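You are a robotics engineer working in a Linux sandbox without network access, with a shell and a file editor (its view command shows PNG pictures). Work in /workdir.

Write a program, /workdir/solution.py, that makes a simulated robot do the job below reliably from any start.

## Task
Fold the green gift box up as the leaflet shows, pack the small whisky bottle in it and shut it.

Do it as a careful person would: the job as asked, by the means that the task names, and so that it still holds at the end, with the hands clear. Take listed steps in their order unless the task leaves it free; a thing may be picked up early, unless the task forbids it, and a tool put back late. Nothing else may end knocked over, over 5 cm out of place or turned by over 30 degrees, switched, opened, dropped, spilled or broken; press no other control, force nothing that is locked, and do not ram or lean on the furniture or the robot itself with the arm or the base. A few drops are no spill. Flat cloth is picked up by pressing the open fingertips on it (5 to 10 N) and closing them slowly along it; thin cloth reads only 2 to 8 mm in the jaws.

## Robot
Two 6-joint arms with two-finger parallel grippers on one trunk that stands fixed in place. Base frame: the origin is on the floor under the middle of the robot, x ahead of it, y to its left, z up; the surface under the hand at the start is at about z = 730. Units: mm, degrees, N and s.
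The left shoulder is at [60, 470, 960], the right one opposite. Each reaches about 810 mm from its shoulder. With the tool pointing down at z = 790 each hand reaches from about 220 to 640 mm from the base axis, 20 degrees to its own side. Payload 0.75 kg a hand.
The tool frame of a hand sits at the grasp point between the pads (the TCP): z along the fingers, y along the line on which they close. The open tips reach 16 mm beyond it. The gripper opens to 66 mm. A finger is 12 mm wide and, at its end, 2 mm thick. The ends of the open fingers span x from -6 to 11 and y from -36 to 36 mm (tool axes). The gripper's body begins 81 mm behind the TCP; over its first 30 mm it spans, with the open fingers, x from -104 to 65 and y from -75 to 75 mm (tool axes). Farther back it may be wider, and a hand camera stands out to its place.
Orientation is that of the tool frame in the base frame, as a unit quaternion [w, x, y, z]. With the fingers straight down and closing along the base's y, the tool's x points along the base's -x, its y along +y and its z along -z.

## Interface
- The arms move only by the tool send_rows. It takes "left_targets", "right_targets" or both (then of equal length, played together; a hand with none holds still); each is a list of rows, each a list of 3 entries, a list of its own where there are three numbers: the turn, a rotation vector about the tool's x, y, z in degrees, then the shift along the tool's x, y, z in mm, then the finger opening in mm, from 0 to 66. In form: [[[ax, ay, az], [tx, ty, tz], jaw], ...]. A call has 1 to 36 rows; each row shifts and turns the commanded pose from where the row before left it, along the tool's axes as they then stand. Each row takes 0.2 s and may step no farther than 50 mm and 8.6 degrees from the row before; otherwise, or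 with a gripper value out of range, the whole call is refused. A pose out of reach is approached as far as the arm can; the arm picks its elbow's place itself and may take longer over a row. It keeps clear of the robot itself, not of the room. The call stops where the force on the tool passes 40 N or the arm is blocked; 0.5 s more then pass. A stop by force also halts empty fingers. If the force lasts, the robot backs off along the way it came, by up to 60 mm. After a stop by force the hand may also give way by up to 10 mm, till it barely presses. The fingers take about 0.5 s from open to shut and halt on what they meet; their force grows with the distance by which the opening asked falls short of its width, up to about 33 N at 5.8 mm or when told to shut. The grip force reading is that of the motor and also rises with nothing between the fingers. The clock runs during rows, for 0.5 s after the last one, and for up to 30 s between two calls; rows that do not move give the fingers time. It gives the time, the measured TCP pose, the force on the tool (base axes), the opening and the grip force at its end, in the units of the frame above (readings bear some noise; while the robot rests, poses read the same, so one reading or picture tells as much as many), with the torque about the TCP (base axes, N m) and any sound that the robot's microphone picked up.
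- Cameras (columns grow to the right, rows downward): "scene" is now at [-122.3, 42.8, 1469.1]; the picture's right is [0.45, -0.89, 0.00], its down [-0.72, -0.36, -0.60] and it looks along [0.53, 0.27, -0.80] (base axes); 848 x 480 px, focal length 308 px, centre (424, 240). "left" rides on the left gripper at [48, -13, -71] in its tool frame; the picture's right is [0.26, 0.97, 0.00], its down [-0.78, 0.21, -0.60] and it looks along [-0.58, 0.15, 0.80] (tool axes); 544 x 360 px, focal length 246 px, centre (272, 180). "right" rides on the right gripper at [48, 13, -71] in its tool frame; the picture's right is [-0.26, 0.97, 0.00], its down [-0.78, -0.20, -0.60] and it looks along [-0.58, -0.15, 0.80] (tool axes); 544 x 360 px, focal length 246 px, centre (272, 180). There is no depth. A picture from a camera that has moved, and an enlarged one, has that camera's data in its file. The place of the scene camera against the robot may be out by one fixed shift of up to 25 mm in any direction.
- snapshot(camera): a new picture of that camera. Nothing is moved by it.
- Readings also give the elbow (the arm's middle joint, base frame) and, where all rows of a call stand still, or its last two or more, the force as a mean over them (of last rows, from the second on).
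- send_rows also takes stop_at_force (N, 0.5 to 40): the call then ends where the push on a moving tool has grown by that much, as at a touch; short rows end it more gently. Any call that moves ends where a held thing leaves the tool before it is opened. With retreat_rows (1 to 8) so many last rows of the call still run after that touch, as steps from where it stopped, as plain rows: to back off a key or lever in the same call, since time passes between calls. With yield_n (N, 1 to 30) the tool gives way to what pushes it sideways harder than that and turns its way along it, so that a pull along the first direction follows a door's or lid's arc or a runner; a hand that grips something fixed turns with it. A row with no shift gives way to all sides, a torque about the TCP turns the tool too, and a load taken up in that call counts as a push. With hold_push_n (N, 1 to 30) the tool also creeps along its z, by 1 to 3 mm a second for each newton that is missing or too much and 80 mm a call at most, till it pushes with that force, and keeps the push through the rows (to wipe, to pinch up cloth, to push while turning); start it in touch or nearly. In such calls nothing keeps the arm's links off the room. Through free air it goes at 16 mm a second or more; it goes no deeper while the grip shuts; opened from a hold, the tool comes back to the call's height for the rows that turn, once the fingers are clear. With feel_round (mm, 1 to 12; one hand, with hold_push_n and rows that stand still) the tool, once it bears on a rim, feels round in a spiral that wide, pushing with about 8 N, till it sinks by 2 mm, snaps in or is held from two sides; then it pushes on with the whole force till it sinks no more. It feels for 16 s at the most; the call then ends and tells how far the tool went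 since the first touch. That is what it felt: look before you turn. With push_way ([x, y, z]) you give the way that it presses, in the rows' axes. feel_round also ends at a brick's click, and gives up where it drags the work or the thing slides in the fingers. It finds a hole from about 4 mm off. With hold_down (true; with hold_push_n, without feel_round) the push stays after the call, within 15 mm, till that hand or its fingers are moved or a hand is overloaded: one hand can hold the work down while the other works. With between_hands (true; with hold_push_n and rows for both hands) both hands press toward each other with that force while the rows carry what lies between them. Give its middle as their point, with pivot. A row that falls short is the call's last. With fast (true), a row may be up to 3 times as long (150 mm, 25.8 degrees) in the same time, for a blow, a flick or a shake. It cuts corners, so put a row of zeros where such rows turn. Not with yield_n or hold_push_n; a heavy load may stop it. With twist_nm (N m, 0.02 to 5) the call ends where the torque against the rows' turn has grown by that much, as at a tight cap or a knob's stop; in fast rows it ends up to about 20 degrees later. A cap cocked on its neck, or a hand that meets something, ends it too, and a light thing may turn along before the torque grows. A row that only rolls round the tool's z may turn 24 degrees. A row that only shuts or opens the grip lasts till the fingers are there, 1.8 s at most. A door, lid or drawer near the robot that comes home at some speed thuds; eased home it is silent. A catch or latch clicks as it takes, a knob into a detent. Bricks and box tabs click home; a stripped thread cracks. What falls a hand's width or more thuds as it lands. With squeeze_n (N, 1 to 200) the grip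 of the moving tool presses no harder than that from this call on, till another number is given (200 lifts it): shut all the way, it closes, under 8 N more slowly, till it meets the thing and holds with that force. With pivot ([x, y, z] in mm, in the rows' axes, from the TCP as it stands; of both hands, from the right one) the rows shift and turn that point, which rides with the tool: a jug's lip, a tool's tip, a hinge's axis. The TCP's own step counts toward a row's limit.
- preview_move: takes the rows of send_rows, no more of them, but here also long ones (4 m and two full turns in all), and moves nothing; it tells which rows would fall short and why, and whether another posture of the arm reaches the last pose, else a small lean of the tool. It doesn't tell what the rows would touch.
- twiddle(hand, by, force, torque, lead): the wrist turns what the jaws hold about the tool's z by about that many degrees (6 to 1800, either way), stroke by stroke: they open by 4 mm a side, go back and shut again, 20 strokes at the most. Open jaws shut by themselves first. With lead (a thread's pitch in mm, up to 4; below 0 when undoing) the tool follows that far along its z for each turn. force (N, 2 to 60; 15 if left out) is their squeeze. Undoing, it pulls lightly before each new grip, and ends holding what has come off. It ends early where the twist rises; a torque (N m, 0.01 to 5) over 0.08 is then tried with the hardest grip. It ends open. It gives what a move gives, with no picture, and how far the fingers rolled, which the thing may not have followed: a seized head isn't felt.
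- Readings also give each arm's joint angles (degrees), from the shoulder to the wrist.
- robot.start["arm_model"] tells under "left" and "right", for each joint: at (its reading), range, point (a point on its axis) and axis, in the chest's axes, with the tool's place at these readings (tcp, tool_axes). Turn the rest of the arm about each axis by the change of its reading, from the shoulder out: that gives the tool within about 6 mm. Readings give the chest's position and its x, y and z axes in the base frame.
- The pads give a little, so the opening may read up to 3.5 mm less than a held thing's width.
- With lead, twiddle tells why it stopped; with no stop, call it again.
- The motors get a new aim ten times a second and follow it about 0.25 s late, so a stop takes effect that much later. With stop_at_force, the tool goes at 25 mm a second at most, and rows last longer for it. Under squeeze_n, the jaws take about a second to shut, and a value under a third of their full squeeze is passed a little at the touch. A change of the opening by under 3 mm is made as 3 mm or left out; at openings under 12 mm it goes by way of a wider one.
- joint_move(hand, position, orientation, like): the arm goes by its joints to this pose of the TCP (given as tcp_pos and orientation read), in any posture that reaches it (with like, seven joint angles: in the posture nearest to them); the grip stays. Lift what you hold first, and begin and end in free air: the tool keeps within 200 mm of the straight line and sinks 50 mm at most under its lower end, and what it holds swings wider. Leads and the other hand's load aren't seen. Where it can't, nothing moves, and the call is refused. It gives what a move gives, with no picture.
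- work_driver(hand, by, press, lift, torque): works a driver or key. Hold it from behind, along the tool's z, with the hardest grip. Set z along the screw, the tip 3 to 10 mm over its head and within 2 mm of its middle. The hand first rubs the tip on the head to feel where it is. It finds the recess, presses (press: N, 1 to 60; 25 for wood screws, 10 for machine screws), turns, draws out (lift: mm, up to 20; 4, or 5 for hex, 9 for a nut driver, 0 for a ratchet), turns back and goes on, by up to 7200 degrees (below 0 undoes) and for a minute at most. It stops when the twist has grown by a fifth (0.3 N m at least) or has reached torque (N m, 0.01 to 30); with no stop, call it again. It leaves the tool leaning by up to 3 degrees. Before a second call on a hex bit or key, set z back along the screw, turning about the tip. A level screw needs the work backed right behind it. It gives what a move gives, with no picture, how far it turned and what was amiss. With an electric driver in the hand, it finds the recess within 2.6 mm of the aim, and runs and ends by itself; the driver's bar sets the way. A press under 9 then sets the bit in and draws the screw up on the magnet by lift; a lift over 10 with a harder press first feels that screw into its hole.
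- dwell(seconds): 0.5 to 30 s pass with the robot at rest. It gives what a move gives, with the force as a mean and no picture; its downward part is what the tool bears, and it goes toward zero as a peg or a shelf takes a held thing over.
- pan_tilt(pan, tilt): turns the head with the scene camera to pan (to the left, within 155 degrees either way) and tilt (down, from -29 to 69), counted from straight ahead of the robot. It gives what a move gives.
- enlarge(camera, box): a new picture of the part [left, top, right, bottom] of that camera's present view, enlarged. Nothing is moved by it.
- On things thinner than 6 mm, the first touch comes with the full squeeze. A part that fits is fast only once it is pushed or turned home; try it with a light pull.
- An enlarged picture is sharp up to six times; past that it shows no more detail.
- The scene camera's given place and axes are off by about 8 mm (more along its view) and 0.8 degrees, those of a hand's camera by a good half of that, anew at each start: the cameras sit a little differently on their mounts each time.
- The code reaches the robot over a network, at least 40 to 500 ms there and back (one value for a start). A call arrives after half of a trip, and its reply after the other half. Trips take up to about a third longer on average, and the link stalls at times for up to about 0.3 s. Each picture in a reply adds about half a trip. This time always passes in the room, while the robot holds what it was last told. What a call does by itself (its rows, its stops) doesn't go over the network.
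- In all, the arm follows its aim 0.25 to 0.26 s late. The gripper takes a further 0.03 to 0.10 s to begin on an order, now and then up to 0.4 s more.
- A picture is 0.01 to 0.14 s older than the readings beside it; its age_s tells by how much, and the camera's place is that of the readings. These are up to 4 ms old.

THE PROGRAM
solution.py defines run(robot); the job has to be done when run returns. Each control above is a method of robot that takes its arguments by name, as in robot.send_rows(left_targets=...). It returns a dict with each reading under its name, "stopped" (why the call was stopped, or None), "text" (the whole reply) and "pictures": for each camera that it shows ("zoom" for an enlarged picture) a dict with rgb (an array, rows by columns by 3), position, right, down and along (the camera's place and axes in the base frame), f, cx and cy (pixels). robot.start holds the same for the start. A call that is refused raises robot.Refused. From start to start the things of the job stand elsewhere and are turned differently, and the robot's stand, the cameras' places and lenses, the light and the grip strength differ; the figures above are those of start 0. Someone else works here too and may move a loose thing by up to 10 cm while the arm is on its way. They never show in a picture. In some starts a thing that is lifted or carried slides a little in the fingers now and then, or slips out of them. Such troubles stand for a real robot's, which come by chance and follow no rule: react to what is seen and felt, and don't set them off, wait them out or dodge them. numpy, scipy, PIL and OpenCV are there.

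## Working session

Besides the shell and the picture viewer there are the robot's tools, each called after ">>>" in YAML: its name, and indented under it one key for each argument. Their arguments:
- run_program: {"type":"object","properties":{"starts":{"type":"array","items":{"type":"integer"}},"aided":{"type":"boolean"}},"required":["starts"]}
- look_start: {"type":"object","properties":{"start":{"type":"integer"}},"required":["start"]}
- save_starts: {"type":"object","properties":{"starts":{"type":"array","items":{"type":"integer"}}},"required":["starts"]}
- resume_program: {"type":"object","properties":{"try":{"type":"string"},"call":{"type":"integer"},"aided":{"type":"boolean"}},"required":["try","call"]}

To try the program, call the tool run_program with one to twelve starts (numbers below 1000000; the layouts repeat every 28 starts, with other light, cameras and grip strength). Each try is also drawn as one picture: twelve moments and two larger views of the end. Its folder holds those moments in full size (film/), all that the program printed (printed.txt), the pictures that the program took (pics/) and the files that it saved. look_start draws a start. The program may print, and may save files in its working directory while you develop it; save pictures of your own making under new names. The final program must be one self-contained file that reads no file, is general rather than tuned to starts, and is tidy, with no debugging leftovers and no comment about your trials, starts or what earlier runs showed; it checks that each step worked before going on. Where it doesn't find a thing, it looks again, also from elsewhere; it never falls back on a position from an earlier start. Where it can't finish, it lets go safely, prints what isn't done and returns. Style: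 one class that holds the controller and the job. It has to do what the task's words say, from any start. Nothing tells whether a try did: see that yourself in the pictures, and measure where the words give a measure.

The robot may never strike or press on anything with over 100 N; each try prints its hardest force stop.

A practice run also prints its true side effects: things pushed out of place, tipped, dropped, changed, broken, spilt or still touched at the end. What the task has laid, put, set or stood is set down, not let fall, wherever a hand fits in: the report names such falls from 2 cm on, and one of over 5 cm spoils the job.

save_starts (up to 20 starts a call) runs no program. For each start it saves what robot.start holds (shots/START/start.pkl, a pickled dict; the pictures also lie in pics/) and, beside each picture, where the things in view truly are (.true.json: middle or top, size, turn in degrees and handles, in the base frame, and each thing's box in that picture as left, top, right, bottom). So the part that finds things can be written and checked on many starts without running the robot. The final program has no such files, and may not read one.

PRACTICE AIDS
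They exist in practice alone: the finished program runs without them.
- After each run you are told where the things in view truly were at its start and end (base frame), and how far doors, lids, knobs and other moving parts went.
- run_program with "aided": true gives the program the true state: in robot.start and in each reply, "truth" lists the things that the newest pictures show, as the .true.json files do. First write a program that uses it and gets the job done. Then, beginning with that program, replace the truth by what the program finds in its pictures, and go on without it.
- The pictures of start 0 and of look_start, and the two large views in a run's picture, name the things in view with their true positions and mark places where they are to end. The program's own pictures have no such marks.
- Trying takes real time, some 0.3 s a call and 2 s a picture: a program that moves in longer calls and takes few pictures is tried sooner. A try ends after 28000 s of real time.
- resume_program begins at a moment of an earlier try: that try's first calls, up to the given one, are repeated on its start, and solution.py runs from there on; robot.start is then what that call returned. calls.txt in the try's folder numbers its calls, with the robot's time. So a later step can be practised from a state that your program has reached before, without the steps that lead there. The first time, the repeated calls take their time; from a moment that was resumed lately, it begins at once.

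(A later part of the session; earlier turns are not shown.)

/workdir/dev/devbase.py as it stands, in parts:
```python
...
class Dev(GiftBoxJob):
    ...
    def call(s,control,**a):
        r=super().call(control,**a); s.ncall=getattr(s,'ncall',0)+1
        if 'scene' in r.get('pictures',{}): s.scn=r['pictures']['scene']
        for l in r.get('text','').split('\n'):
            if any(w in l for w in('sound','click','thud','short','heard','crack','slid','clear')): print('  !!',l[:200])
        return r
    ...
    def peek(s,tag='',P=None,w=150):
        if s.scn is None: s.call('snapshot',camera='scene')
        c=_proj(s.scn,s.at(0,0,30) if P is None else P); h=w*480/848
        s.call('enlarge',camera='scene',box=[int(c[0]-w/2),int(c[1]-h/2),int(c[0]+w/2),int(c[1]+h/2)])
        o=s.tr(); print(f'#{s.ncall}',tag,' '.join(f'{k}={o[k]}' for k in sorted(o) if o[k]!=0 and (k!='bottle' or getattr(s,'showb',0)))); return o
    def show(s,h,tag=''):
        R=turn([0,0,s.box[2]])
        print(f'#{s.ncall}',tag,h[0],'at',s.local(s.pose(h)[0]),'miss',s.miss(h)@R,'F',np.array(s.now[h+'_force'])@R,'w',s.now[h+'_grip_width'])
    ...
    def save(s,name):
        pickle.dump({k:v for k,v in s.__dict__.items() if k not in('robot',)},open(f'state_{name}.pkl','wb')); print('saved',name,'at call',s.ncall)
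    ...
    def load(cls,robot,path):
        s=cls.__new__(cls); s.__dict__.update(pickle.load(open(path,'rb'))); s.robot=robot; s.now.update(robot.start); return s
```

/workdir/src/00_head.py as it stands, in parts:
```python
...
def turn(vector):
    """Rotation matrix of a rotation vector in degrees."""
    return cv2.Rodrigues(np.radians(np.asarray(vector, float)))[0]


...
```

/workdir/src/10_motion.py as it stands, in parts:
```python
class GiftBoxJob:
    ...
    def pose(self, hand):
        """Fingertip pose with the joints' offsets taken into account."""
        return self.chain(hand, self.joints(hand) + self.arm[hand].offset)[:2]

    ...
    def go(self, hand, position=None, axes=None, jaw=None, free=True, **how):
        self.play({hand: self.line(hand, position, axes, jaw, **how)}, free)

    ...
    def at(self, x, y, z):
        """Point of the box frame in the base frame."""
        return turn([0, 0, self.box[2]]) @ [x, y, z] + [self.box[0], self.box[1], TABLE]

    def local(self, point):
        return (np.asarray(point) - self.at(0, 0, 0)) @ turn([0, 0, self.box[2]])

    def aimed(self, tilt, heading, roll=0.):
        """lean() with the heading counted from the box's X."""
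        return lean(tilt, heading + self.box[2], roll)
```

```bash
cd /workdir && ls . dev src runs && cat src/00_head.py src/10_motion.py
```

```text
.:
__pycache__
build.sh
dev
ll
pics
runs
shots
showtruth.py
solution.py
src
start0

dev:
blank.py
devbase.py
e1.py
e2.py
e3.py
e4.py
e5.py
e6.py
e7.py
kin.py
lib0.py
mont.py
s15.py
t1.py
t2.py
t3.py
t4.py
t5.py
t6.py
t7.py

runs:
003_start1
004_start1
005_start15
005_start43
006_start15
006_start43
007_start15
008_start15
009_start15
010_start15
011_start15

src:
00_head.py
10_motion.py
"""Folds the green roll-end gift box, lays the whisky bottle in it and shuts the lid.

Lengths are in mm, angles in degrees. The box frame has its origin in the middle of the box's floor at table height,
X along the long side, Y toward the lid and Z up. A hand's pose is that of the point between its fingertips.
"""
from types import SimpleNamespace

import cv2
import numpy as np
from scipy.optimize import least_squares
from scipy.spatial.transform import Rotation

HANDS = ("left", "right")
SIDE = {"left": -1, "right": 1}                          # sign of a hand's own side along the box's X
UP = np.array([0., 0., 1.])
TABLE = 730.
CARD = 1.6
TIP = 16.                                                # the fingertips reach this far beyond the TCP
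JOINTS = [0, 1, 3, 4, 5, 6]                              # entries of a joint reading that move
FRICTION = np.array([.22, .70, .45, .15, .10, .35])      # degrees that a joint trails its command
SAG = np.array([0., -.4, .3, 0., -.2, 0.])               # degrees by which a command must lead against gravity
GIVE = np.array([.8, .216, .25, 3., 1.5, 5.])            # degrees that a joint yields per N m

# Right half of the flat blank's outline, from the front wall's notch round to the tuck flap.
OUTLINE = np.array([
    (0, -81.4), (7.8, -84.6), (11, -92.4), (78.4, -92.4), (78.4, -91), (100.5, -89.5), (124.5, -75), (124.5, -56),
    (121, -52.5), (122.8, -51), (122.8, -48.5), (167, -45.5), (167, 45.5), (122.8, 48.5), (122.8, 51), (121, 52.5),
    (124.5, 56), (124.5, 75), (100.5, 89.5), (78.4, 91), (78.4, 93), (72.6, 93), (72.6, 95), (81, 98), (90.5, 108),
    (105.3, 135.5), (105.3, 175.5), (72.6, 187), (72.6, 192.3), (67.8, 192.3), (67.8, 206), (65.5, 216), (57, 225.5),
    (46, 228.7), (0, 228.7)])


class Failed(Exception):
    """A step could not be done."""


def unit(v):
    v = np.asarray(v, float)
    return v / np.maximum(np.linalg.norm(v, axis=-1, keepdims=True), 1e-9)


def turn(vector):
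    """Rotation matrix of a rotation vector in degrees."""
    return cv2.Rodrigues(np.radians(np.asarray(vector, float)))[0]


def turn_of(matrix):
    """Rotation vector in degrees of a rotation matrix."""
    return np.degrees(Rotation.from_matrix(matrix).as_rotvec())


def nearest_rotation(matrix):
    u, _, vt = np.linalg.svd(matrix)
    return u @ vt


def cross(a, b):
    return a[..., [1, 2, 0]] * b[..., [2, 0, 1]] - a[..., [2, 0, 1]] * b[..., [1, 2, 0]]


def lean(tilt, heading, roll=0.):
    """Tool axes with the fingers `tilt` off straight down toward `heading`; at roll 0 the hand camera is underneath."""
    return turn([0, 0, heading]) @ turn([0, 180 - tilt, 0]) @ turn([0, 0, roll])


def wrap(angle, period=360.):
    return (angle + period / 2) % period - period / 2


class GiftBoxJob:
    """Controller for the two arms and the steps of the job."""

    def __init__(self, robot):
        self.robot = robot
        self.now = dict(robot.start)
        self.arm = {hand: self.new_arm(hand, robot.start["arm_model"][hand]) for hand in HANDS}
        for hand, arm in self.arm.items():
            arm.sent = self.reading(hand)
            arm.q = self.joints(hand)
            arm.goal = self.pose(hand)
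        self.box = None

    # ---------------------------------------------------------------- kinematics

    def new_arm(self, hand, model):
        chest = np.array(self.now["chest position"], float)
        axes = nearest_rotation(np.array(model["tool_axes"]).T)
        return SimpleNamespace(
            zero=np.array(model["at"])[JOINTS], limits=np.array(model["range"])[JOINTS],
            points=np.array(model["point"])[JOINTS] + chest, axes=unit(np.array(model["axis"])[JOINTS]),
            tip=np.array(model["tcp"]) + chest + TIP * axes[:, 2], tool=axes,
            offset=np.zeros(6), mount=np.zeros(6), bias=SAG.copy(), band=FRICTION.copy(), way=np.zeros(6),
            jaw=float(self.now[hand + "_grip_width"]), push=np.zeros(3))

    def chain(self, hand, q):
        """Fingertip, tool axes, and the joints' points and axes at the joint angles q."""
        arm = self.arm[hand]
        rot, shift, points, axes = np.eye(3), np.zeros(3), np.empty((6, 3)), np.empty((6, 3))
        for j in range(6):
            points[j], axes[j] = rot @ arm.points[j] + shift, rot @ arm.axes[j]
            rot = rot @ turn(arm.axes[j] * (q[j] - arm.zero[j]))
            shift = points[j] - rot @ arm.points[j]
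        return rot @ arm.tip + shift, rot @ arm.tool, points, axes

    def solve(self, hand, position, axes, q):
        """Joint angles near q that reach a pose, and the miss in mm."""
        low, high = self.arm[hand].limits.T
        for _ in range(50):
            tip, tool, points, spins = self.chain(hand, q)
            miss = np.r_[position - tip, 200 * cv2.Rodrigues(axes @ tool.T)[0].ravel()]
            if np.abs(miss).max() < .03:
                break
            jacobian = np.c_[cross(spins, tip - points), 200 * spins].T
            step = np.degrees(np.linalg.solve(jacobian.T @ jacobian + 16 * np.eye(6), jacobian.T @ miss))
            q = np.clip(q + step / max(1, np.abs(step).max() / 20), low, high)
        return q, np.abs(miss).max()

    def reading(self, hand):
        """Fingertip pose as the motors tell it."""
        w, x, y, z = self.now[hand + "_orientation"]
        axes = Rotation.from_quat([x, y, z, w]).as_matrix()
        return np.array(self.now[hand + "_tcp_pos"]) + TIP * axes[:, 2], axes

    def joints(self, hand):
        return self.solve(hand, *self.reading(hand), np.array(self.now[hand + "_joint angles"])[JOINTS])[0]

    def pose(self, hand):
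        """Fingertip pose with the joints' offsets taken into account."""
        return self.chain(hand, self.joints(hand) + self.arm[hand].offset)[:2]

    # ---------------------------------------------------------------- motion

    def call(self, control, **arguments):
        reply = getattr(self.robot, control)(**arguments)
        self.now.update(reply)
        return reply

    def row(self, hand, position, axes, jaw, push):
        """Rows that bring a hand to a pose; the command leads each joint by its friction and by the push asked for."""
        arm = self.arm[hand]
        q, miss = self.solve(hand, position, axes, arm.q + arm.offset)
        if miss > 5:
            raise Failed(f"the {hand} hand cannot reach {np.round(position)}")
        tip, _, points, spins = self.chain(hand, q)
        q = q - arm.offset
        moves = np.abs(q - arm.q) > .04
        arm.way = np.where(moves, np.sign(q - arm.q), arm.way)
        arm.q = np.where(moves, q, arm.q)
        lead = arm.bias + arm.way * arm.band + GIVE * (cross(spins, tip - points) @ push) / 1000
        aim, aim_axes = self.chain(hand, np.clip(q + lead, *(arm.limits + [.3, -.3]).T))[:2]
        sent, sent_axes = arm.sent
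        shift = aim - TIP * aim_axes[:, 2] - (sent - TIP * sent_axes[:, 2])
        spin = turn_of(sent_axes.T @ aim_axes)
        count = int(max(np.linalg.norm(shift) // 49.5, np.linalg.norm(spin) // 8.5)) + 1
        arm.sent, arm.goal, arm.jaw, arm.push = (aim, aim_axes), (position, axes), jaw, push
        return [[(spin / count).tolist(), ((sent_axes @ turn(spin * k / count)).T @ shift / count).tolist(), float(jaw)]
                for k in range(count)]

    def play(self, paths, free=True):
        """Runs lists of (position, axes, jaw, push), one entry a row, for one hand or for both together."""
        rows = {hand: [] for hand in paths}
        begin = {hand: self.joints(hand) for hand in paths}
        for hand in paths:
            if not self.arm[hand].push.any():
                self.arm[hand].q = begin[hand]
        for k in range(max(map(len, paths.values()))):
            for hand, path in paths.items():
                if k < len(path):
                    rows[hand] += self.row(hand, *path[k])
            for hand, own in rows.items():
                own += [[[0, 0, 0], [0, 0, 0], self.arm[hand].jaw]] * (max(map(len, rows.values())) - len(own))
        for k in range(0, max(map(len, rows.values())), 36):
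            reply = self.call("send_rows", **{hand + "_targets": own[k:k + 36] for hand, own in rows.items()})
            if reply["stopped"]:
                for hand in paths:
                    arm = self.arm[hand]
                    arm.sent, arm.goal, arm.push = self.reading(hand), self.pose(hand), np.zeros(3)
                raise Failed(reply["stopped"])
        for hand in paths:
            arm = self.arm[hand]
            if free and not arm.push.any():
                q = self.joints(hand)
                short = np.clip(arm.q - q, -.8, .8) * (np.abs(arm.q - begin[hand]) > .1)
                arm.bias += .6 * short
                arm.band = np.clip(arm.band + .15 * short * arm.way, .5 * FRICTION, 1.6 * FRICTION)

    def line(self, start, position=None, axes=None, jaw=None, push=None, speed=25., spin=6., ease=True):
        """Path from a path entry (or a hand's present goal) to a pose, at `speed` mm and `spin` degrees a row."""
        if isinstance(start, str):
            arm = self.arm[start]
            start = (*arm.goal, arm.jaw, arm.push)
        old, old_axes, old_jaw, old_push = start
        new = old if position is None else np.asarray(position, float)
        rotation = np.zeros(3) if axes is None else turn_of(old_axes.T @ axes)
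        push = np.zeros(3) if push is None else np.asarray(push, float)
        rows = max(np.linalg.norm(new - old) / speed, np.linalg.norm(rotation) / spin,
                   np.linalg.norm(push - old_push) / 4, 1)
        parts = np.linspace(0, 1, int(np.ceil(rows)) + 1)[1:]
        if ease and np.linalg.norm(new - old) * parts[0] > 6:
            parts = np.r_[parts[:-1], 1 - .45 * parts[0], 1 - .15 * parts[0], 1]
        return [(old + f * (new - old), old_axes @ turn(f * rotation), old_jaw if jaw is None else jaw,
                 old_push + f * (push - old_push)) for f in parts]

    def route(self, hand, *legs):
        """Path through several legs, each a dict of the arguments of line()."""
        path = []
        for k, leg in enumerate(legs):
            path += self.line(path[-1] if path else hand, **{"ease": k == len(legs) - 1, **leg})
        return path

    def go(self, hand, position=None, axes=None, jaw=None, free=True, **how):
        self.play({hand: self.line(hand, position, axes, jaw, **how)}, free)

    def miss(self, hand):
        return self.pose(hand)[0] - self.arm[hand].goal[0]

    def settle(self, *hands, within=1.):
        """Corrects free hands until they stand on their goals."""
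        for _ in range(4):
            off = [hand for hand in hands if np.linalg.norm(self.miss(hand)) > within]
            if not off:
                return
            self.play({hand: self.line(hand) for hand in off})

    # ---------------------------------------------------------------- box frame

    def at(self, x, y, z):
        """Point of the box frame in the base frame."""
        return turn([0, 0, self.box[2]]) @ [x, y, z] + [self.box[0], self.box[1], TABLE]

    def local(self, point):
        return (np.asarray(point) - self.at(0, 0, 0)) @ turn([0, 0, self.box[2]])

    def aimed(self, tilt, heading, roll=0.):
        """lean() with the heading counted from the box's X."""
        return lean(tilt, heading + self.box[2], roll)
```

```bash
cd /workdir && cat build.sh ll dev/devbase.py dev/s15.py dev/e7.py dev/blank.py dev/t7.py; cat shots/15/pics/*scene.true.json | head -c 6000
```

```text
#!/bin/bash
# ./build.sh dev/exp.py  -> solution.py with dev helpers;  ./build.sh final -> clean program
cd /workdir
if [ "$1" = final ]; then cat src/*.py > solution.py; else cat $(ls src/*.py | grep -v 99_) dev/devbase.py "$@" > solution.py; fi
python3 -m py_compile solution.py
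#!/bin/bash
cat $(ls -d /workdir/runs/* | tail -1)/log.txt | tr -s ' ' | cut -c1-${1:-200}


import pickle, builtins, time
np.set_printoptions(precision=1,suppress=True,linewidth=200)
_LOG=open('log.txt','w')
def print(*a,**k): builtins.print(*a,**k,file=_LOG,flush=True)
SHORT={'front wall':'F','back wall':'B','lid':'lid','tuck flap':'tuck','left lid wing':'wL','right lid wing':'wR','left front ear':'efL','right front ear':'efR','left back ear':'ebL','right back ear':'ebR','left outer wall':'oL','right outer wall':'oR','left wall top':'tL','right wall top':'tR','left inner wall':'iL','right inner wall':'iR'}
def _proj(p,P):
    d=np.array(P,float)-p['position']; z=d@p['along']
    return np.stack([p['cx']+p['f']*(d@p['right'])/z,p['cy']+p['f']*(d@p['down'])/z],-1)
class Dev(GiftBoxJob):
    scn=None
    def call(s,control,**a):
        r=super().call(control,**a); s.ncall=getattr(s,'ncall',0)+1
        if 'scene' in r.get('pictures',{}): s.scn=r['pictures']['scene']
        for l in r.get('text','').split('\n'):
            if any(w in l for w in('sound','click','thud','short','heard','crack','slid','clear')): print('  !!',l[:200])
        return r
    def tr(s):
        o={}
        for t in s.now.get('truth',[]):
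            if 'now' in t and 'gift' in t['name']: o[SHORT[t['name'][15:]]]=round(t['now'],1 if abs(t['now'])<10 else None)
            elif t['name']=='green gift box': o['box']=(*t['centre'],t['yaw'],t['tilt'])
            elif 'whisky' in t['name']: o['bottle']=(*t['centre'],t['yaw'],t['tilt'])
        return o
    def peek(s,tag='',P=None,w=150):
        if s.scn is None: s.call('snapshot',camera='scene')
        c=_proj(s.scn,s.at(0,0,30) if P is None else P); h=w*480/848
        s.call('enlarge',camera='scene',box=[int(c[0]-w/2),int(c[1]-h/2),int(c[0]+w/2),int(c[1]+h/2)])
        o=s.tr(); print(f'#{s.ncall}',tag,' '.join(f'{k}={o[k]}' for k in sorted(o) if o[k]!=0 and (k!='bottle' or getattr(s,'showb',0)))); return o
    def show(s,h,tag=''):
        R=turn([0,0,s.box[2]])
        print(f'#{s.ncall}',tag,h[0],'at',s.local(s.pose(h)[0]),'miss',s.miss(h)@R,'F',np.array(s.now[h+'_force'])@R,'w',s.now[h+'_grip_width'])
    def truebox(s):
        b=s.tr()['box']; s.box=np.array([b[0],b[1],b[3]])
    def save(s,name):
        pickle.dump({k:v for k,v in s.__dict__.items() if k not in('robot',)},open(f'state_{name}.pkl','wb')); print('saved',name,'at call',s.ncall)
    @classmethod
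    def load(cls,robot,path):
        s=cls.__new__(cls); s.__dict__.update(pickle.load(open(path,'rb'))); s.robot=robot; s.now.update(robot.start); return s
def setup15(robot):
    j=Dev(robot)
    j.arm['left'].offset=np.array([-1.12,-.19,.2,1.31,1.36,.2]); j.arm['right'].offset=np.array([.27,.11,-.1,1.03,-1.63,2.46])
    for h in HANDS: j.arm[h].goal=j.pose(h)
    j.box=np.array([384,-45.9,-82.73])
    j.call('pan_tilt',pan=-5,tilt=55)
    return j
def run(robot):
    j=setup15(robot); at=j.at; L,R='left','right'
    j.go(L,at(-30,0,120),j.aimed(35,0,0),jaw=60)
    j.go(L,at(-30,0,15)); j.settle(L)
    j.go(L,at(-30,0,5.5),push=[0,0,-14],speed=4); j.show(L,'hold')
    o=j.peek('held'); j.box+=np.array([o['box'][0]-382,o['box'][1]+50,o['box'][3]+83])*.8
    Rb=turn([0,0,j.box[2]]); tilt=20
    jaw=50; ax=j.aimed(tilt,180,90); yy=ax[:,1]*np.sign(-ax[:,1]@Rb[:,0]); off=yy*(jaw/2)
    lift=1.6*np.sin(np.radians(tilt))
    P=lambda x,z: at(x,-22,z+lift)+off
    E=lambda: j.local(j.pose(R)[0]-off)
    j.go(R,P(171,50),ax,jaw=jaw)
    for f in(1.5,2,3,3):
        j.go(R,P(172,6)); j.settle(R)
        j.go(R,P(171,0),push=[0,0,-1.5],speed=3); print('== f',f,'pad edge',E())
        j.go(R,P(167,0),push=Rb@[-f-1,0,-1.2],speed=1.5); j.peek(str(E()),at(150,0,0))
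        for z,dn in((0,.6),(0,0),(.7,0),(1.4,0),(2.1,0),(2.8,0),(3.5,0),(4.5,0),(6,0),(8,0),(11,0),(15,0)):
            j.go(R,P(167,z),push=Rb@[-f,0,-dn],speed=1.5); o=j.peek(str(E()),at(150,0,0))
            H=np.radians(o['oR']*86+o['tR']*44+o['iR']*39)
            if E()[2]-H>.9 and z>0: break
        if H>9: break
        j.go(R,P(172,E()[2]),speed=5,free=False); j.peek('released',at(150,0,0))
    j.save('a')
HALF=np.array([(0,-81.4),(7.8,-84.6),(11,-92.4),(78.4,-92.4),(78.4,-91),(100.5,-89.5),(124.5,-75),(124.5,-56),(121,-52.5),(122.8,-51),(122.8,-48.5),(167,-45.5),
 (167,45.5),(122.8,48.5),(122.8,51),(121,52.5),(124.5,56),(124.5,75),(100.5,89.5),(78.4,91),(78.4,93),(72.6,93),(72.6,95),(81,98),(90.5,108),(105.3,135.5),(105.3,175.5),(72.6,187),(72.6,192.3),(67.8,192.3),(67.8,206),(65.5,216),(57,225.5),(46,228.7),(0,228.7)])
def outline(half=HALF,step=4.,minlen=8):
    P=np.r_[half,(half*[-1,1])[-2:0:-1]]; pts=[];nrm=[];idx=[]
    for i,(a,b) in enumerate(zip(P,np.roll(P,-1,0))):
        L=np.linalg.norm(b-a)
        if L<minlen: continue
        n=int(L/step); t=(np.arange(n)+.5)/n; t=t[(t*L>1.5)&((1-t)*L>1.5)]
        pts+=list(a+t[:,None]*(b-a)); nrm+=[np.array([(b-a)[1],-(b-a)[0]])/L]*len(t); idx+=[i]*len(t)
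    return np.array(pts),np.array(nrm),np.array(idx)
def greenness(rgb):
    f=cv2.GaussianBlur(rgb.astype('f4'),(0,0),.7)
    return (f[...,1]-f[...,0])/(f[...,1]+f[...,0]+8),f.max(-1)
def bil(im,uv): 
    return cv2.remap(im,(uv[...,0]-.5).astype('f4'),(uv[...,1]-.5).astype('f4'),cv2.INTER_LINEAR,borderValue=float('nan'))
def campose(p):
    U,_,V=np.linalg.svd(np.c_[p['right'],p['down'],p['along']]); return np.array(p['position'],float),U@V
def prj(c,R,p,P):
    d=(P-c)@R; return d[...,:2]/np.maximum(d[...,2:],5)*p['f']+[p['cx'],p['cy']]
def edges(g,v,uv,n,w):
    t=np.arange(-w-3,w+3.01,.5); S=uv[:,None]+n[:,None]*t[:,None]
    G=bil(g,S);V=bil(v,S)
    ins,out=G[:,:-12],G[:,12:]
    cross=(G[:,5:-7]>0)&(G[:,6:-6]<=0)&(ins>.06)&(out<-.03)&(V[:,12:]>.7*V[:,:-12])
    cost=np.where(cross,np.abs(t[6:-6]),1e9); k=cost.argmin(1); i=np.arange(len(k)); ok=cost[i,k]<1e8
    # refine on the steepest step
    a,b=G[i,k+5],G[i,k+6]
    return t[k+5]+.5*a/np.maximum(a-b,1e-6),ok
def pnp(p,box,half=HALF):
    from scipy.optimize import least_squares
    pts,nrm,idx=outline(half); y=np.radians(box[2]); Rb=np.array([[np.cos(y),-np.sin(y)],[np.sin(y),np.cos(y)]])
    W=lambda a:np.c_[a@Rb.T+box[:2],np.full(len(a),731.)]
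    P,P2=W(pts),W(pts+nrm*.5); g,v=greenness(p['rgb']); c0,R0=campose(p); x=np.zeros(6)
    f=lambda x,P:prj(c0+x[:3],Rot.from_rotvec(np.radians(x[3:])).as_matrix()@R0,p,P)
    for w in(30,30,20,12,6,3,3):
        uv=f(x,P); T=f(x,W(pts+np.c_[-nrm[:,1],nrm[:,0]]*.5))-uv; n=np.c_[T[:,1],-T[:,0]]; n/=np.linalg.norm(n,axis=1)[:,None]+1e-9
        n*=np.sign(((f(x,P2)-uv)*n).sum(1))[:,None]
        d,ok=edges(g,v,uv,n,w)
        tg=(uv+n*d[:,None])[ok]
        r=least_squares(lambda x:np.r_[((f(x,P[ok])-tg)*n[ok]).sum(1),x/[30,30,30,10,10,10]*w/3],x,loss='cauchy',f_scale=w/5); x=r.x
    res=r.fun[:-6]; cov=np.linalg.inv(r.jac.T@r.jac)
    return c0+x[:3],Rot.from_rotvec(np.radians(x[3:])).as_matrix()@R0,dict(n=ok.sum(),rms=np.median(np.abs(res)),sd=np.sqrt(np.diag(cov)),uv=f(x,P),ok=ok,tg=tg,idx=idx,pts=pts,nrm=nrm,x=x,res=res,n2=n)
import sys
from scipy.optimize import least_squares
for f in('lib0','kin','blank'): exec(open(f'dev/{f}.py').read().split('_LOG')[0])
np.set_printoptions(precision=2)
for run in sys.argv[1:]:
    D=pickle.load(open(f'/tmp/{run}.pkl','rb')); V=D['views']
    As={h:Arm(D['start']['arm_model'][h],np.array(D['start']['chest position'])) for h in('left','right')}
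    for v in V:
        h=v['h'];A=As[h]; v['p']=np.array(v['read'][h+'_tcp_pos']); v['Rt']=quat2R(v['read'][h+'_orientation'])
        v['q']=A.ik(v['p'],v['Rt'],np.array(v['read'][h+'_joint angles'])[A.J])[0]; c,R=campose(v['pic']); v['mc']=v['Rt'].T@(c-v['p']); v['mR']=v['Rt'].T@R
    def res(x):
        out=[]; y=np.radians(x[26]); Rb=np.array([[np.cos(y),-np.sin(y)],[np.sin(y),np.cos(y)]])
        for v in V:
            o=x[:12] if v['h']=='left' else x[12:24]; p,Rt,_,_=As[v['h']].chain(v['q']+o[:6]); i=v['info']
            c=p+Rt@(v['mc']+o[6:9]); Rc=Rt@Rot.from_rotvec(np.radians(o[9:])).as_matrix()@v['mR']
            P=np.c_[(i['pts']+i['nrm']*x[28])[i['ok']]@Rb.T+x[24:26],np.full(i['n'],731+x[27])]
            out.append(((prj(c,Rc,v['pic'],P)-i['tg'])*i['n2'][i['ok']]).sum(1)*.3)
        return np.r_[np.concatenate(out),x[:24]/np.tile([1,1,1,2,2,2,4,4,4,.4,.4,.4],2)]
    r=least_squares(res,np.r_[np.zeros(24),382,-50,-83,0,0],loss='soft_l1',f_scale=.2)
    print(run,'\n',r.x[:12].round(2).tolist(),'\n',r.x[12:24].round(2).tolist(),'\n',r.x[24:],np.median(abs(r.fun))/.3)
{"time_s": 0.0, "things": [{"name": "green gift box", "centre": [382.0, -50.0, 731.0], "size": [161.0, 102.0, 2.0], "yaw": -83.0, "tilt": 0, "foot_top_z": [730.0, 732.0], "box": [439, 196, 508, 232]}, {"name": "small whisky bottle", "centre": [469.0, 257.0, 796.0], "size": [58.0, 29.0, 132.0], "yaw": 32.0, "tilt": 0, "foot_top_z": [730.0, 862.0], "box": [342, 133, 364, 182]}, {"name": "green gift box inside", "top": [386.0, -50.0, 732.0], "size": [122.0, 76.0], "yaw": -83.0}, {"name": "green gift box front wall", "centre": [311.0, -58.0, 731.0], "moves": "turns", "axis": [-0.11, 0.99, 0.0], "pivot": [332.0, -56.0, 731.0], "now": 0.0, "shut_open": [90.0, 0.0], "box": [440, 231, 509, 247]}, {"name":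 "green gift box right front ear", "centre": [324.0, -158.0, 731.0], "handles": [[330.0, -174.0, 731.0]], "moves": "turns", "axis": [-0.99, -0.11, 0.0], "pivot": [319.0, -136.0, 731.0], "now": -0.0, "shut_open": [90.0, 0.0], "box": [507, 232, 528, 247]}, {"name": "green gift box right outer wall", "centre": [394.0, -152.0, 731.0], "moves": "turns", "axis": [-0.99, -0.11, 0.0], "pivot": [392.0, -131.0, 731.0], "now": -0.0, "shut_open": [90.0, 0.0], "box": [504, 196, 526, 232]}, {"name": "green gift box right wall top", "centre": [397.0, -175.0, 731.0], "moves": "turns", "axis": [-0.99, -0.11, 0.0], "pivot": [396.0, -172.0, 731.0], "now": 0.0, "shut_open": [90.0, 0.0], "box": [521, 198, 528, 231]}, {"name": "green gift box left inner wall", "centre": [366.0, 97.0, 731.0], "handles": [[364.0, 110.0, 731.0]], "moves": "turns", "axis": [0.99, 0.11, 0.0], "pivot": [368.0, 77.0, 731.0], "now": 0.0, "shut_open": [90.0, 0.0], "box": [402, 197, 420, 230]}, {"name": "green gift box right inner wall", "centre": [399.0, -197.0, 731.0], "handles": [[401.0, -210.0, 731.0]], "moves": "turns", "axis": [-0.99, -0.11, 0.0], "pivot": [397.0, -177.0, 731.0], "now": 0.0, "shut_open": [90.0, 0.0], "box": [523, 198, 545, 231]}, {"name": "green gift box back wall", "centre": [454.0, -42.0, 731.0], "moves": "turns", "axis": [0.11, -0.99, 0.0], "pivot": [433.0, -44.0, 731.0], "now": -0.0, "shut_open": [90.0, 0.0], "box": [440, 183, 503, 197]}, {"name": "green gift box left wall top", "centre": [368.0, 74.0, 731.0], "moves": "turns", "axis": [0.99, 0.11, 0.0], "pivot": [369.0, 72.0, 731.0], "now": 0.0, "shut_open": [90.0, 0.0], "box": [419, 197, 422, 230]}, {"name": "green gift box left front ear", "centre": [301.0, 41.0, 731.0], "handles": [[303.0, 59.0, 731.0]], "moves": "turns", "axis": [0.99, 0.11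, 0.0], "pivot": [302.0, 19.0, 731.0], "now": -0.0, "shut_open": [90.0, 0.0], "box": [420, 231, 440, 246]}, {"name": "green gift box right back ear", "centre": [464.0, -142.0, 731.0], "handles": [[462.0, -159.0, 731.0]], "moves": "turns", "axis": [-0.99, -0.11, 0.0], "pivot": [463.0, -120.0, 731.0], "now": 0.0, "shut_open": [90.0, 0.0], "box": [501, 184, 521, 197]}, {"name": "green gift box left outer wall", "centre": [371.0, 51.0, 731.0], "moves": "turns", "axis": [0.99, 0.11, 0.0], "pivot": [373.0, 30.0, 731.0], "now": -0.0, "shut_open": [90.0, 0.0], "box": [421, 196, 439, 231]}, {"name": "end post", "centre": [496.0, 405.0, 753.0], "size": [26.0, 46.0, 211.0], "yaw": 90.0, "tilt": 90, "foot_top_z": [730.0, 776.0], "box": [284, 126, 317, 191]}, {"name": "green gift box left back ear", "centre": [441.0, 57.0, 731.0], "handles": [[435.0, 74.0, 731.0]], "moves": "turns", "axis": [0.99, 0.11, 0.0], "pivot": [446.0, 36.0, 731.0], "now": 0.0, "shut_open": [90.0, 0.0], "box": [421, 183, 440, 196]}]}
```

```bash
cd /workdir && ls start0/pics pics runs/011_start15 runs/011_start15/film | head -80; cat runs/011_start15/log.txt | tail -30; cat start0/pics/000_scene.true.json 2>/dev/null | head -c 300
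```

```text
pics:

runs/011_start15:
calls.txt
film
film.png
log.txt
pics
printed.txt
solution.py
state_a.pkl

runs/011_start15/film:
00_0s.png
01_6s.png
02_11s.png
03_20s.png
04_25s.png
05_30s.png
06_37s.png
07_42s.png
08_47s.png
09_59s.png
10_64s.png
11_67s.png

start0/pics:
000_left.json
000_left.png
000_right.json
000_right.png
000_scene.json
000_scene.png
#8 hold l at [-32.8  -0.5   5.8] miss [-2.8 -0.5  0.3] F [-8.1 -4.1 19.6] w 60.2
#10 held box=(382.0, -50.0, 731.0, -84.0, 0)
== f 1.5 pad edge [171.2 -23.3   0.5]
#17 [168.4 -22.1   0.6] box=(383.0, -51.0, 731.0, -84.0, 0)
#19 [168.3 -22.    0.6] box=(383.0, -51.0, 731.0, -84.0, 0)
#21 [168.3 -22.    0.6] box=(383.0, -51.0, 731.0, -84.0, 0)
#23 [168.1 -21.9   1. ] box=(383.0, -51.0, 731.0, -84.0, 0) oR=0.4
#25 [168.1 -21.9   1.2] box=(383.0, -51.0, 731.0, -84.0, 0) oR=0.4
#27 [168.3 -22.    2.3] box=(383.0, -51.0, 731.0, -84.0, 0) oR=1.2
#29 [168.1 -21.7   3. ] box=(383.0, -51.0, 731.0, -84.0, 0) iR=0.2 oR=1.4 tR=0.3
#31 [168.1 -21.7   3. ] box=(383.0, -51.0, 731.0, -84.0, 0) iR=0.2 oR=1.4 tR=0.3
#33 [167.9 -21.8   4.7] box=(383.0, -51.0, 731.0, -84.0, 0) iR=0.9 oR=0.5 tR=1.1
#35 released box=(383.0, -51.0, 731.0, -84.0, 0) iR=0.9 oR=0.5 tR=1.1
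== f 2 pad edge [171.7 -23.5   0.5]
#40 [168.5 -22.    0.5] box=(383.0, -51.0, 731.0, -84.0, 0) iR=0.9 oR=0.5 tR=1.1
#42 [168.2 -21.9   0.5] box=(383.0, -51.0, 731.0, -84.0, 0) iR=0.9 oR=0.5 tR=1.1
#44 [168.2 -21.9   0.5] box=(383.0, -51.0, 731.0, -84.0, 0) iR=0.9 oR=0.5 tR=1.1
#46 [168.1 -22.    0.4] box=(383.0, -51.0, 731.0, -84.0, 0) iR=0.9 oR=0.6 tR=1.1
#48 [167.8 -22.1   0.5] box=(383.0, -51.0, 731.0, -84.0, 0) iR=0.9 oR=0.8 tR=1.1
#50 [167.8 -22.1   0.5] box=(383.0, -51.0, 731.0, -84.0, 0) iR=0.9 oR=0.8 tR=1.1
#52 [167.6 -22.1   1.7] box=(383.0, -51.0, 731.0, -84.0, 0) iR=0.9 oR=1.5 tR=1.1
#54 [167.6 -22.1   1.8] box=(383.0, -51.0, 731.0, -84.0, 0) iR=0.9 oR=1.5 tR=1.1
#56 [167.4 -22.    3.6] box=(383.0, -51.0, 731.0, -84.0, 0) iR=1.1 oR=2.4 tR=1.4
#58 [167.5 -21.9   6.1] box=(383.0, -51.0, 731.0, -84.0, 0) iR=2.0 oR=3.0 tR=2.3
#60 [167.3 -21.9   8.6] box=(383.0, -51.0, 731.0, -84.0, 0) iR=3.3 oR=3.4 tR=3.7
#62 [167.2 -21.8  11.5] box=(383.0, -51.0, 731.0, -84.0, 0) iR=3.9 oR=4.6 tR=4.4
#64 [166.5 -22.2  15.6] box=(383.0, -51.0, 731.0, -84.0, 0) iR=4.7 oR=6.6 tR=5.2
saved a at call 64
```

View /workdir/start0/pics/000_scene.png

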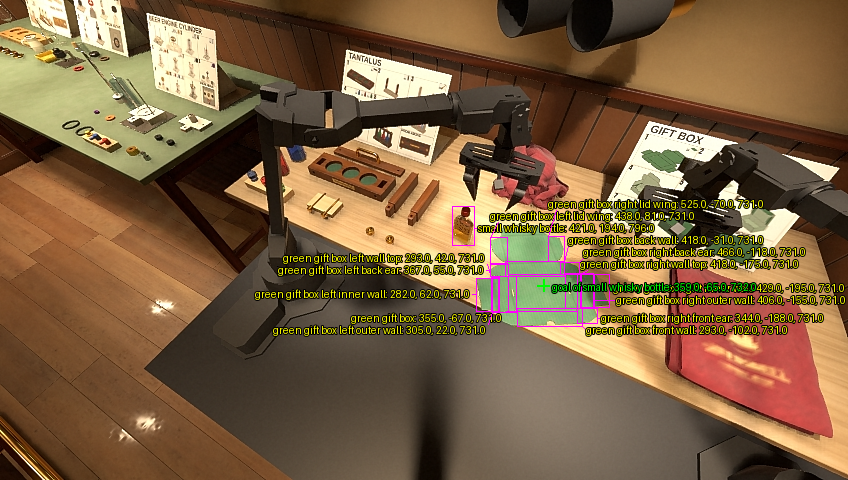

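```bash
cd /workdir && ls runs/003_start1/pics runs/004_start1/pics | head -60; cat dev/mont.py; cat runs/011_start15/calls.txt | tail -5 | cut -c1-200
```

```text
runs/003_start1/pics:
000_left.json
000_left.png
000_right.json
000_right.png
000_scene.json
000_scene.png
005_scene.json
005_scene.png
006_zoom.json
006_zoom.png
007_zoom.json
007_zoom.png
008_zoom.json
008_zoom.png
009_zoom.json
009_zoom.png
010_zoom.json
010_zoom.png
012_scene.json
012_scene.png
013_zoom.json
013_zoom.png

runs/004_start1/pics:
000_left.json
000_left.png
000_right.json
000_right.png
000_scene.json
000_scene.png
002_scene.json
002_scene.png
010_zoom.json
010_zoom.png
013_zoom.json
013_zoom.png
014_zoom.json
014_zoom.png
015_left.json
015_left.png
017_zoom.json
017_zoom.png
018_left.json
018_left.png
021_zoom.json
021_zoom.png
022_zoom.json
022_zoom.png
024_zoom.json
024_zoom.png
import sys
from PIL import Image, ImageDraw
def mont(files,out='/tmp/m.png',cols=2,w=848):
    ims=[Image.open(f).convert('RGB') for f in files]
    h=max(int(im.height*w/im.width) for im in ims)
    rows=(len(ims)+cols-1)//cols
    W=Image.new('RGB',(w*cols,h*rows))
    for i,im in enumerate(ims):
        im=im.resize((w,int(im.height*w/im.width)),Image.LANCZOS); ImageDraw.Draw(im).text((4,4),files[i].split('/')[-1],fill=(255,255,0))
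        W.paste(im,((i%cols)*w,(i//cols)*h))
    W.save(out)
if __name__=='__main__':
    mont(sys.argv[3:],cols=int(sys.argv[1]),w=int(sys.argv[2]))
60 62.6 s enlarge
61 64.1 s send_rows
62 64.5 s enlarge
63 66.1 s send_rows
64 66.5 s enlarge
```

```bash
cd /workdir && rm -f /tmp/m.png; python3 dev/mont.py 2 800 runs/003_start1/pics/00[6-9]_zoom.png runs/003_start1/pics/010_zoom.png runs/003_start1/pics/013_zoom.png
```

```text
(no output)
```

View /tmp/m.png

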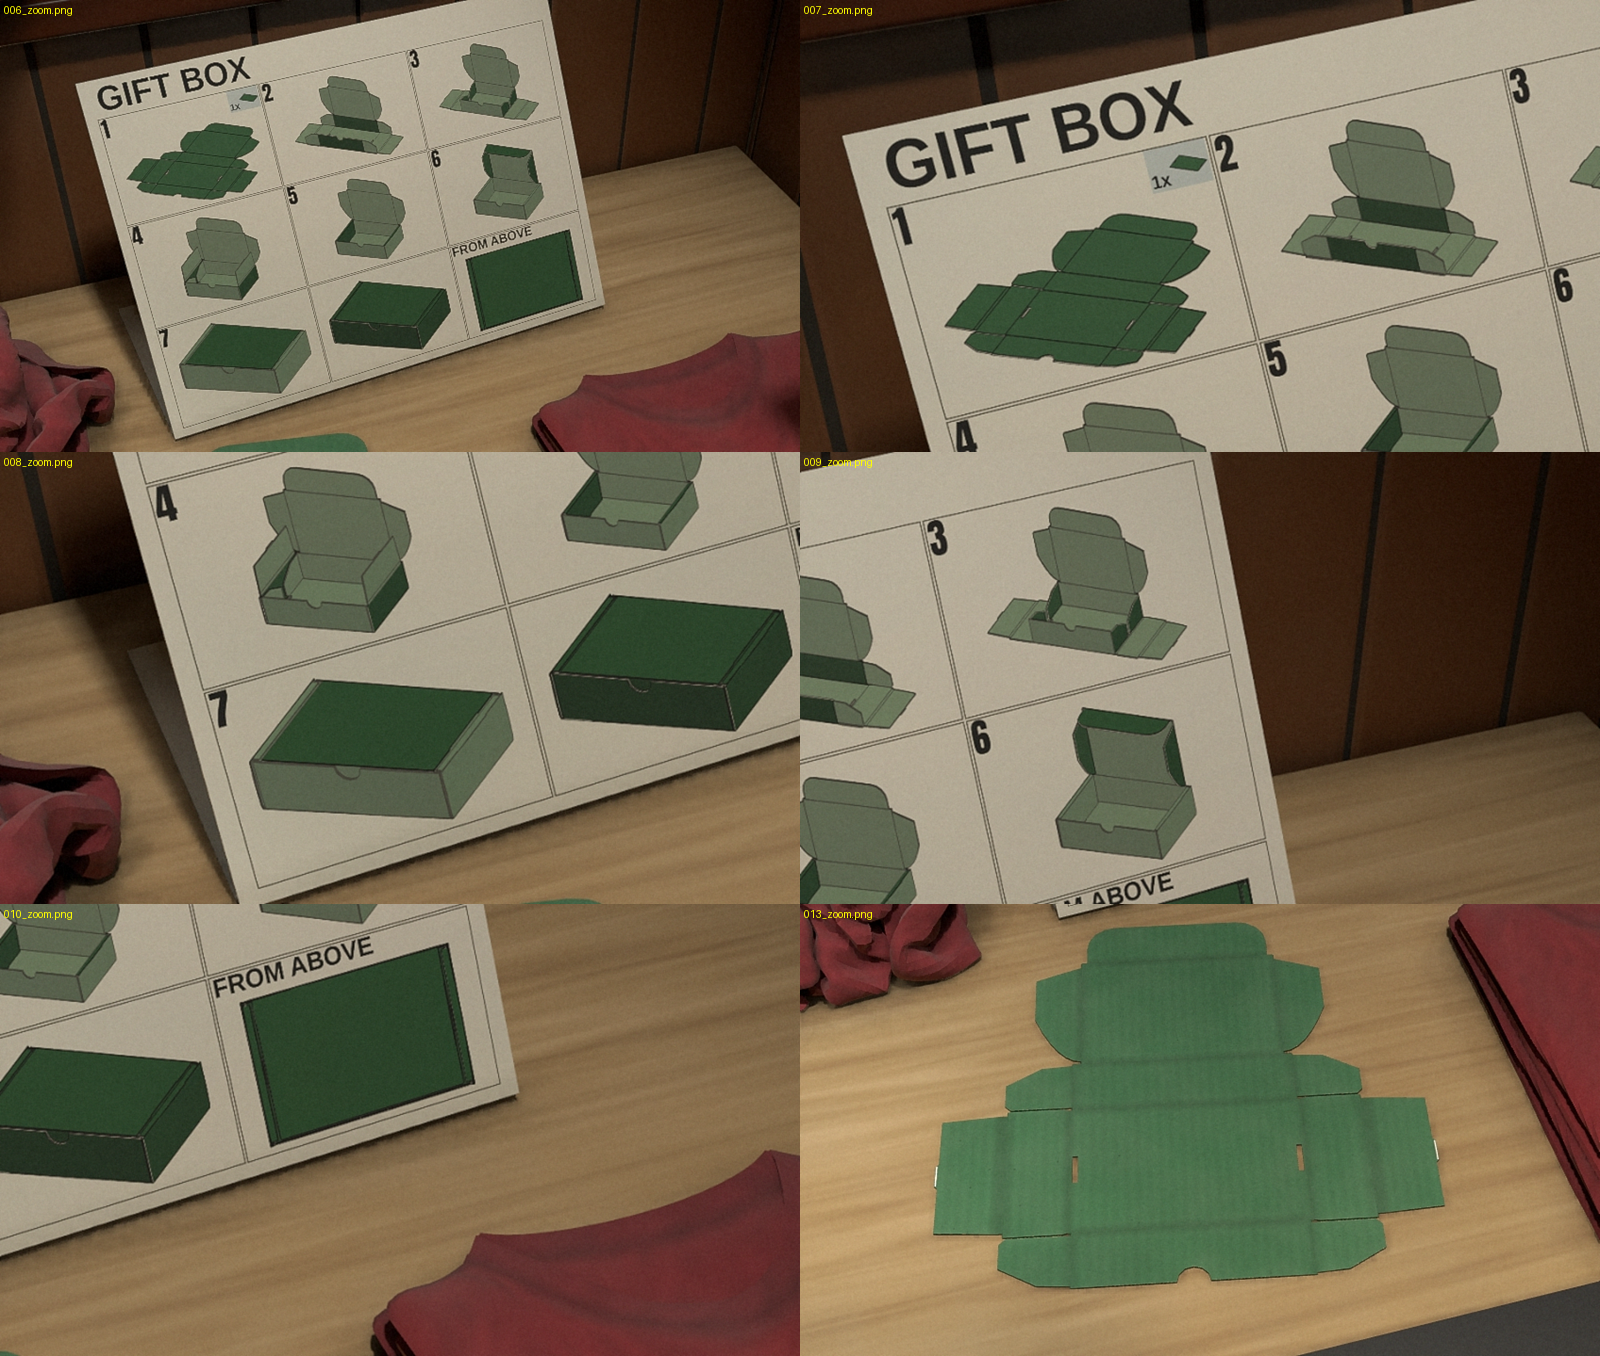

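```bash
cd /workdir && cat > dev/e8.py <<'EOF'
def run(robot):
    j=Dev.load(robot,'/workdir/runs/011_start15/state_a.pkl'); at=j.at; L,R='left','right'
    Rb=turn([0,0,j.box[2]])
    # slide the finger under, opening the jaws so that the flap has room
    def put(x,z,tilt,jaw,**k):
        ax=j.aimed(tilt,180,90); yy=ax[:,1]*np.sign(-ax[:,1]@Rb[:,0]); off=yy*(jaw/2)
        j.go(R,at(x,-22,z)+off,ax,jaw=jaw,free=False,**k); return j.local(j.pose(R)[0]-off)
    j.peek('start',at(110,0,20),200)
    for x,z,t in((160,25,35),(150,35,50),(140,42,60)):
        e=put(x,z,t,60,speed=6); j.peek(str(e),at(110,0,20),200); j.show(R)
    e=put(185,45,60,60,speed=10); j.peek('rel '+str(e),at(110,0,20),200)
    j.call('dwell',seconds=5); j.peek('5s',at(110,0,20),200)
    j.go(R,at(200,-10,60),j.aimed(45,180,0),jaw=0)
    j.peek('x',at(110,0,20),200)
    j.save('b')
EOF
./build.sh dev/s15.py dev/e8.py
```

```text
(no output)
```

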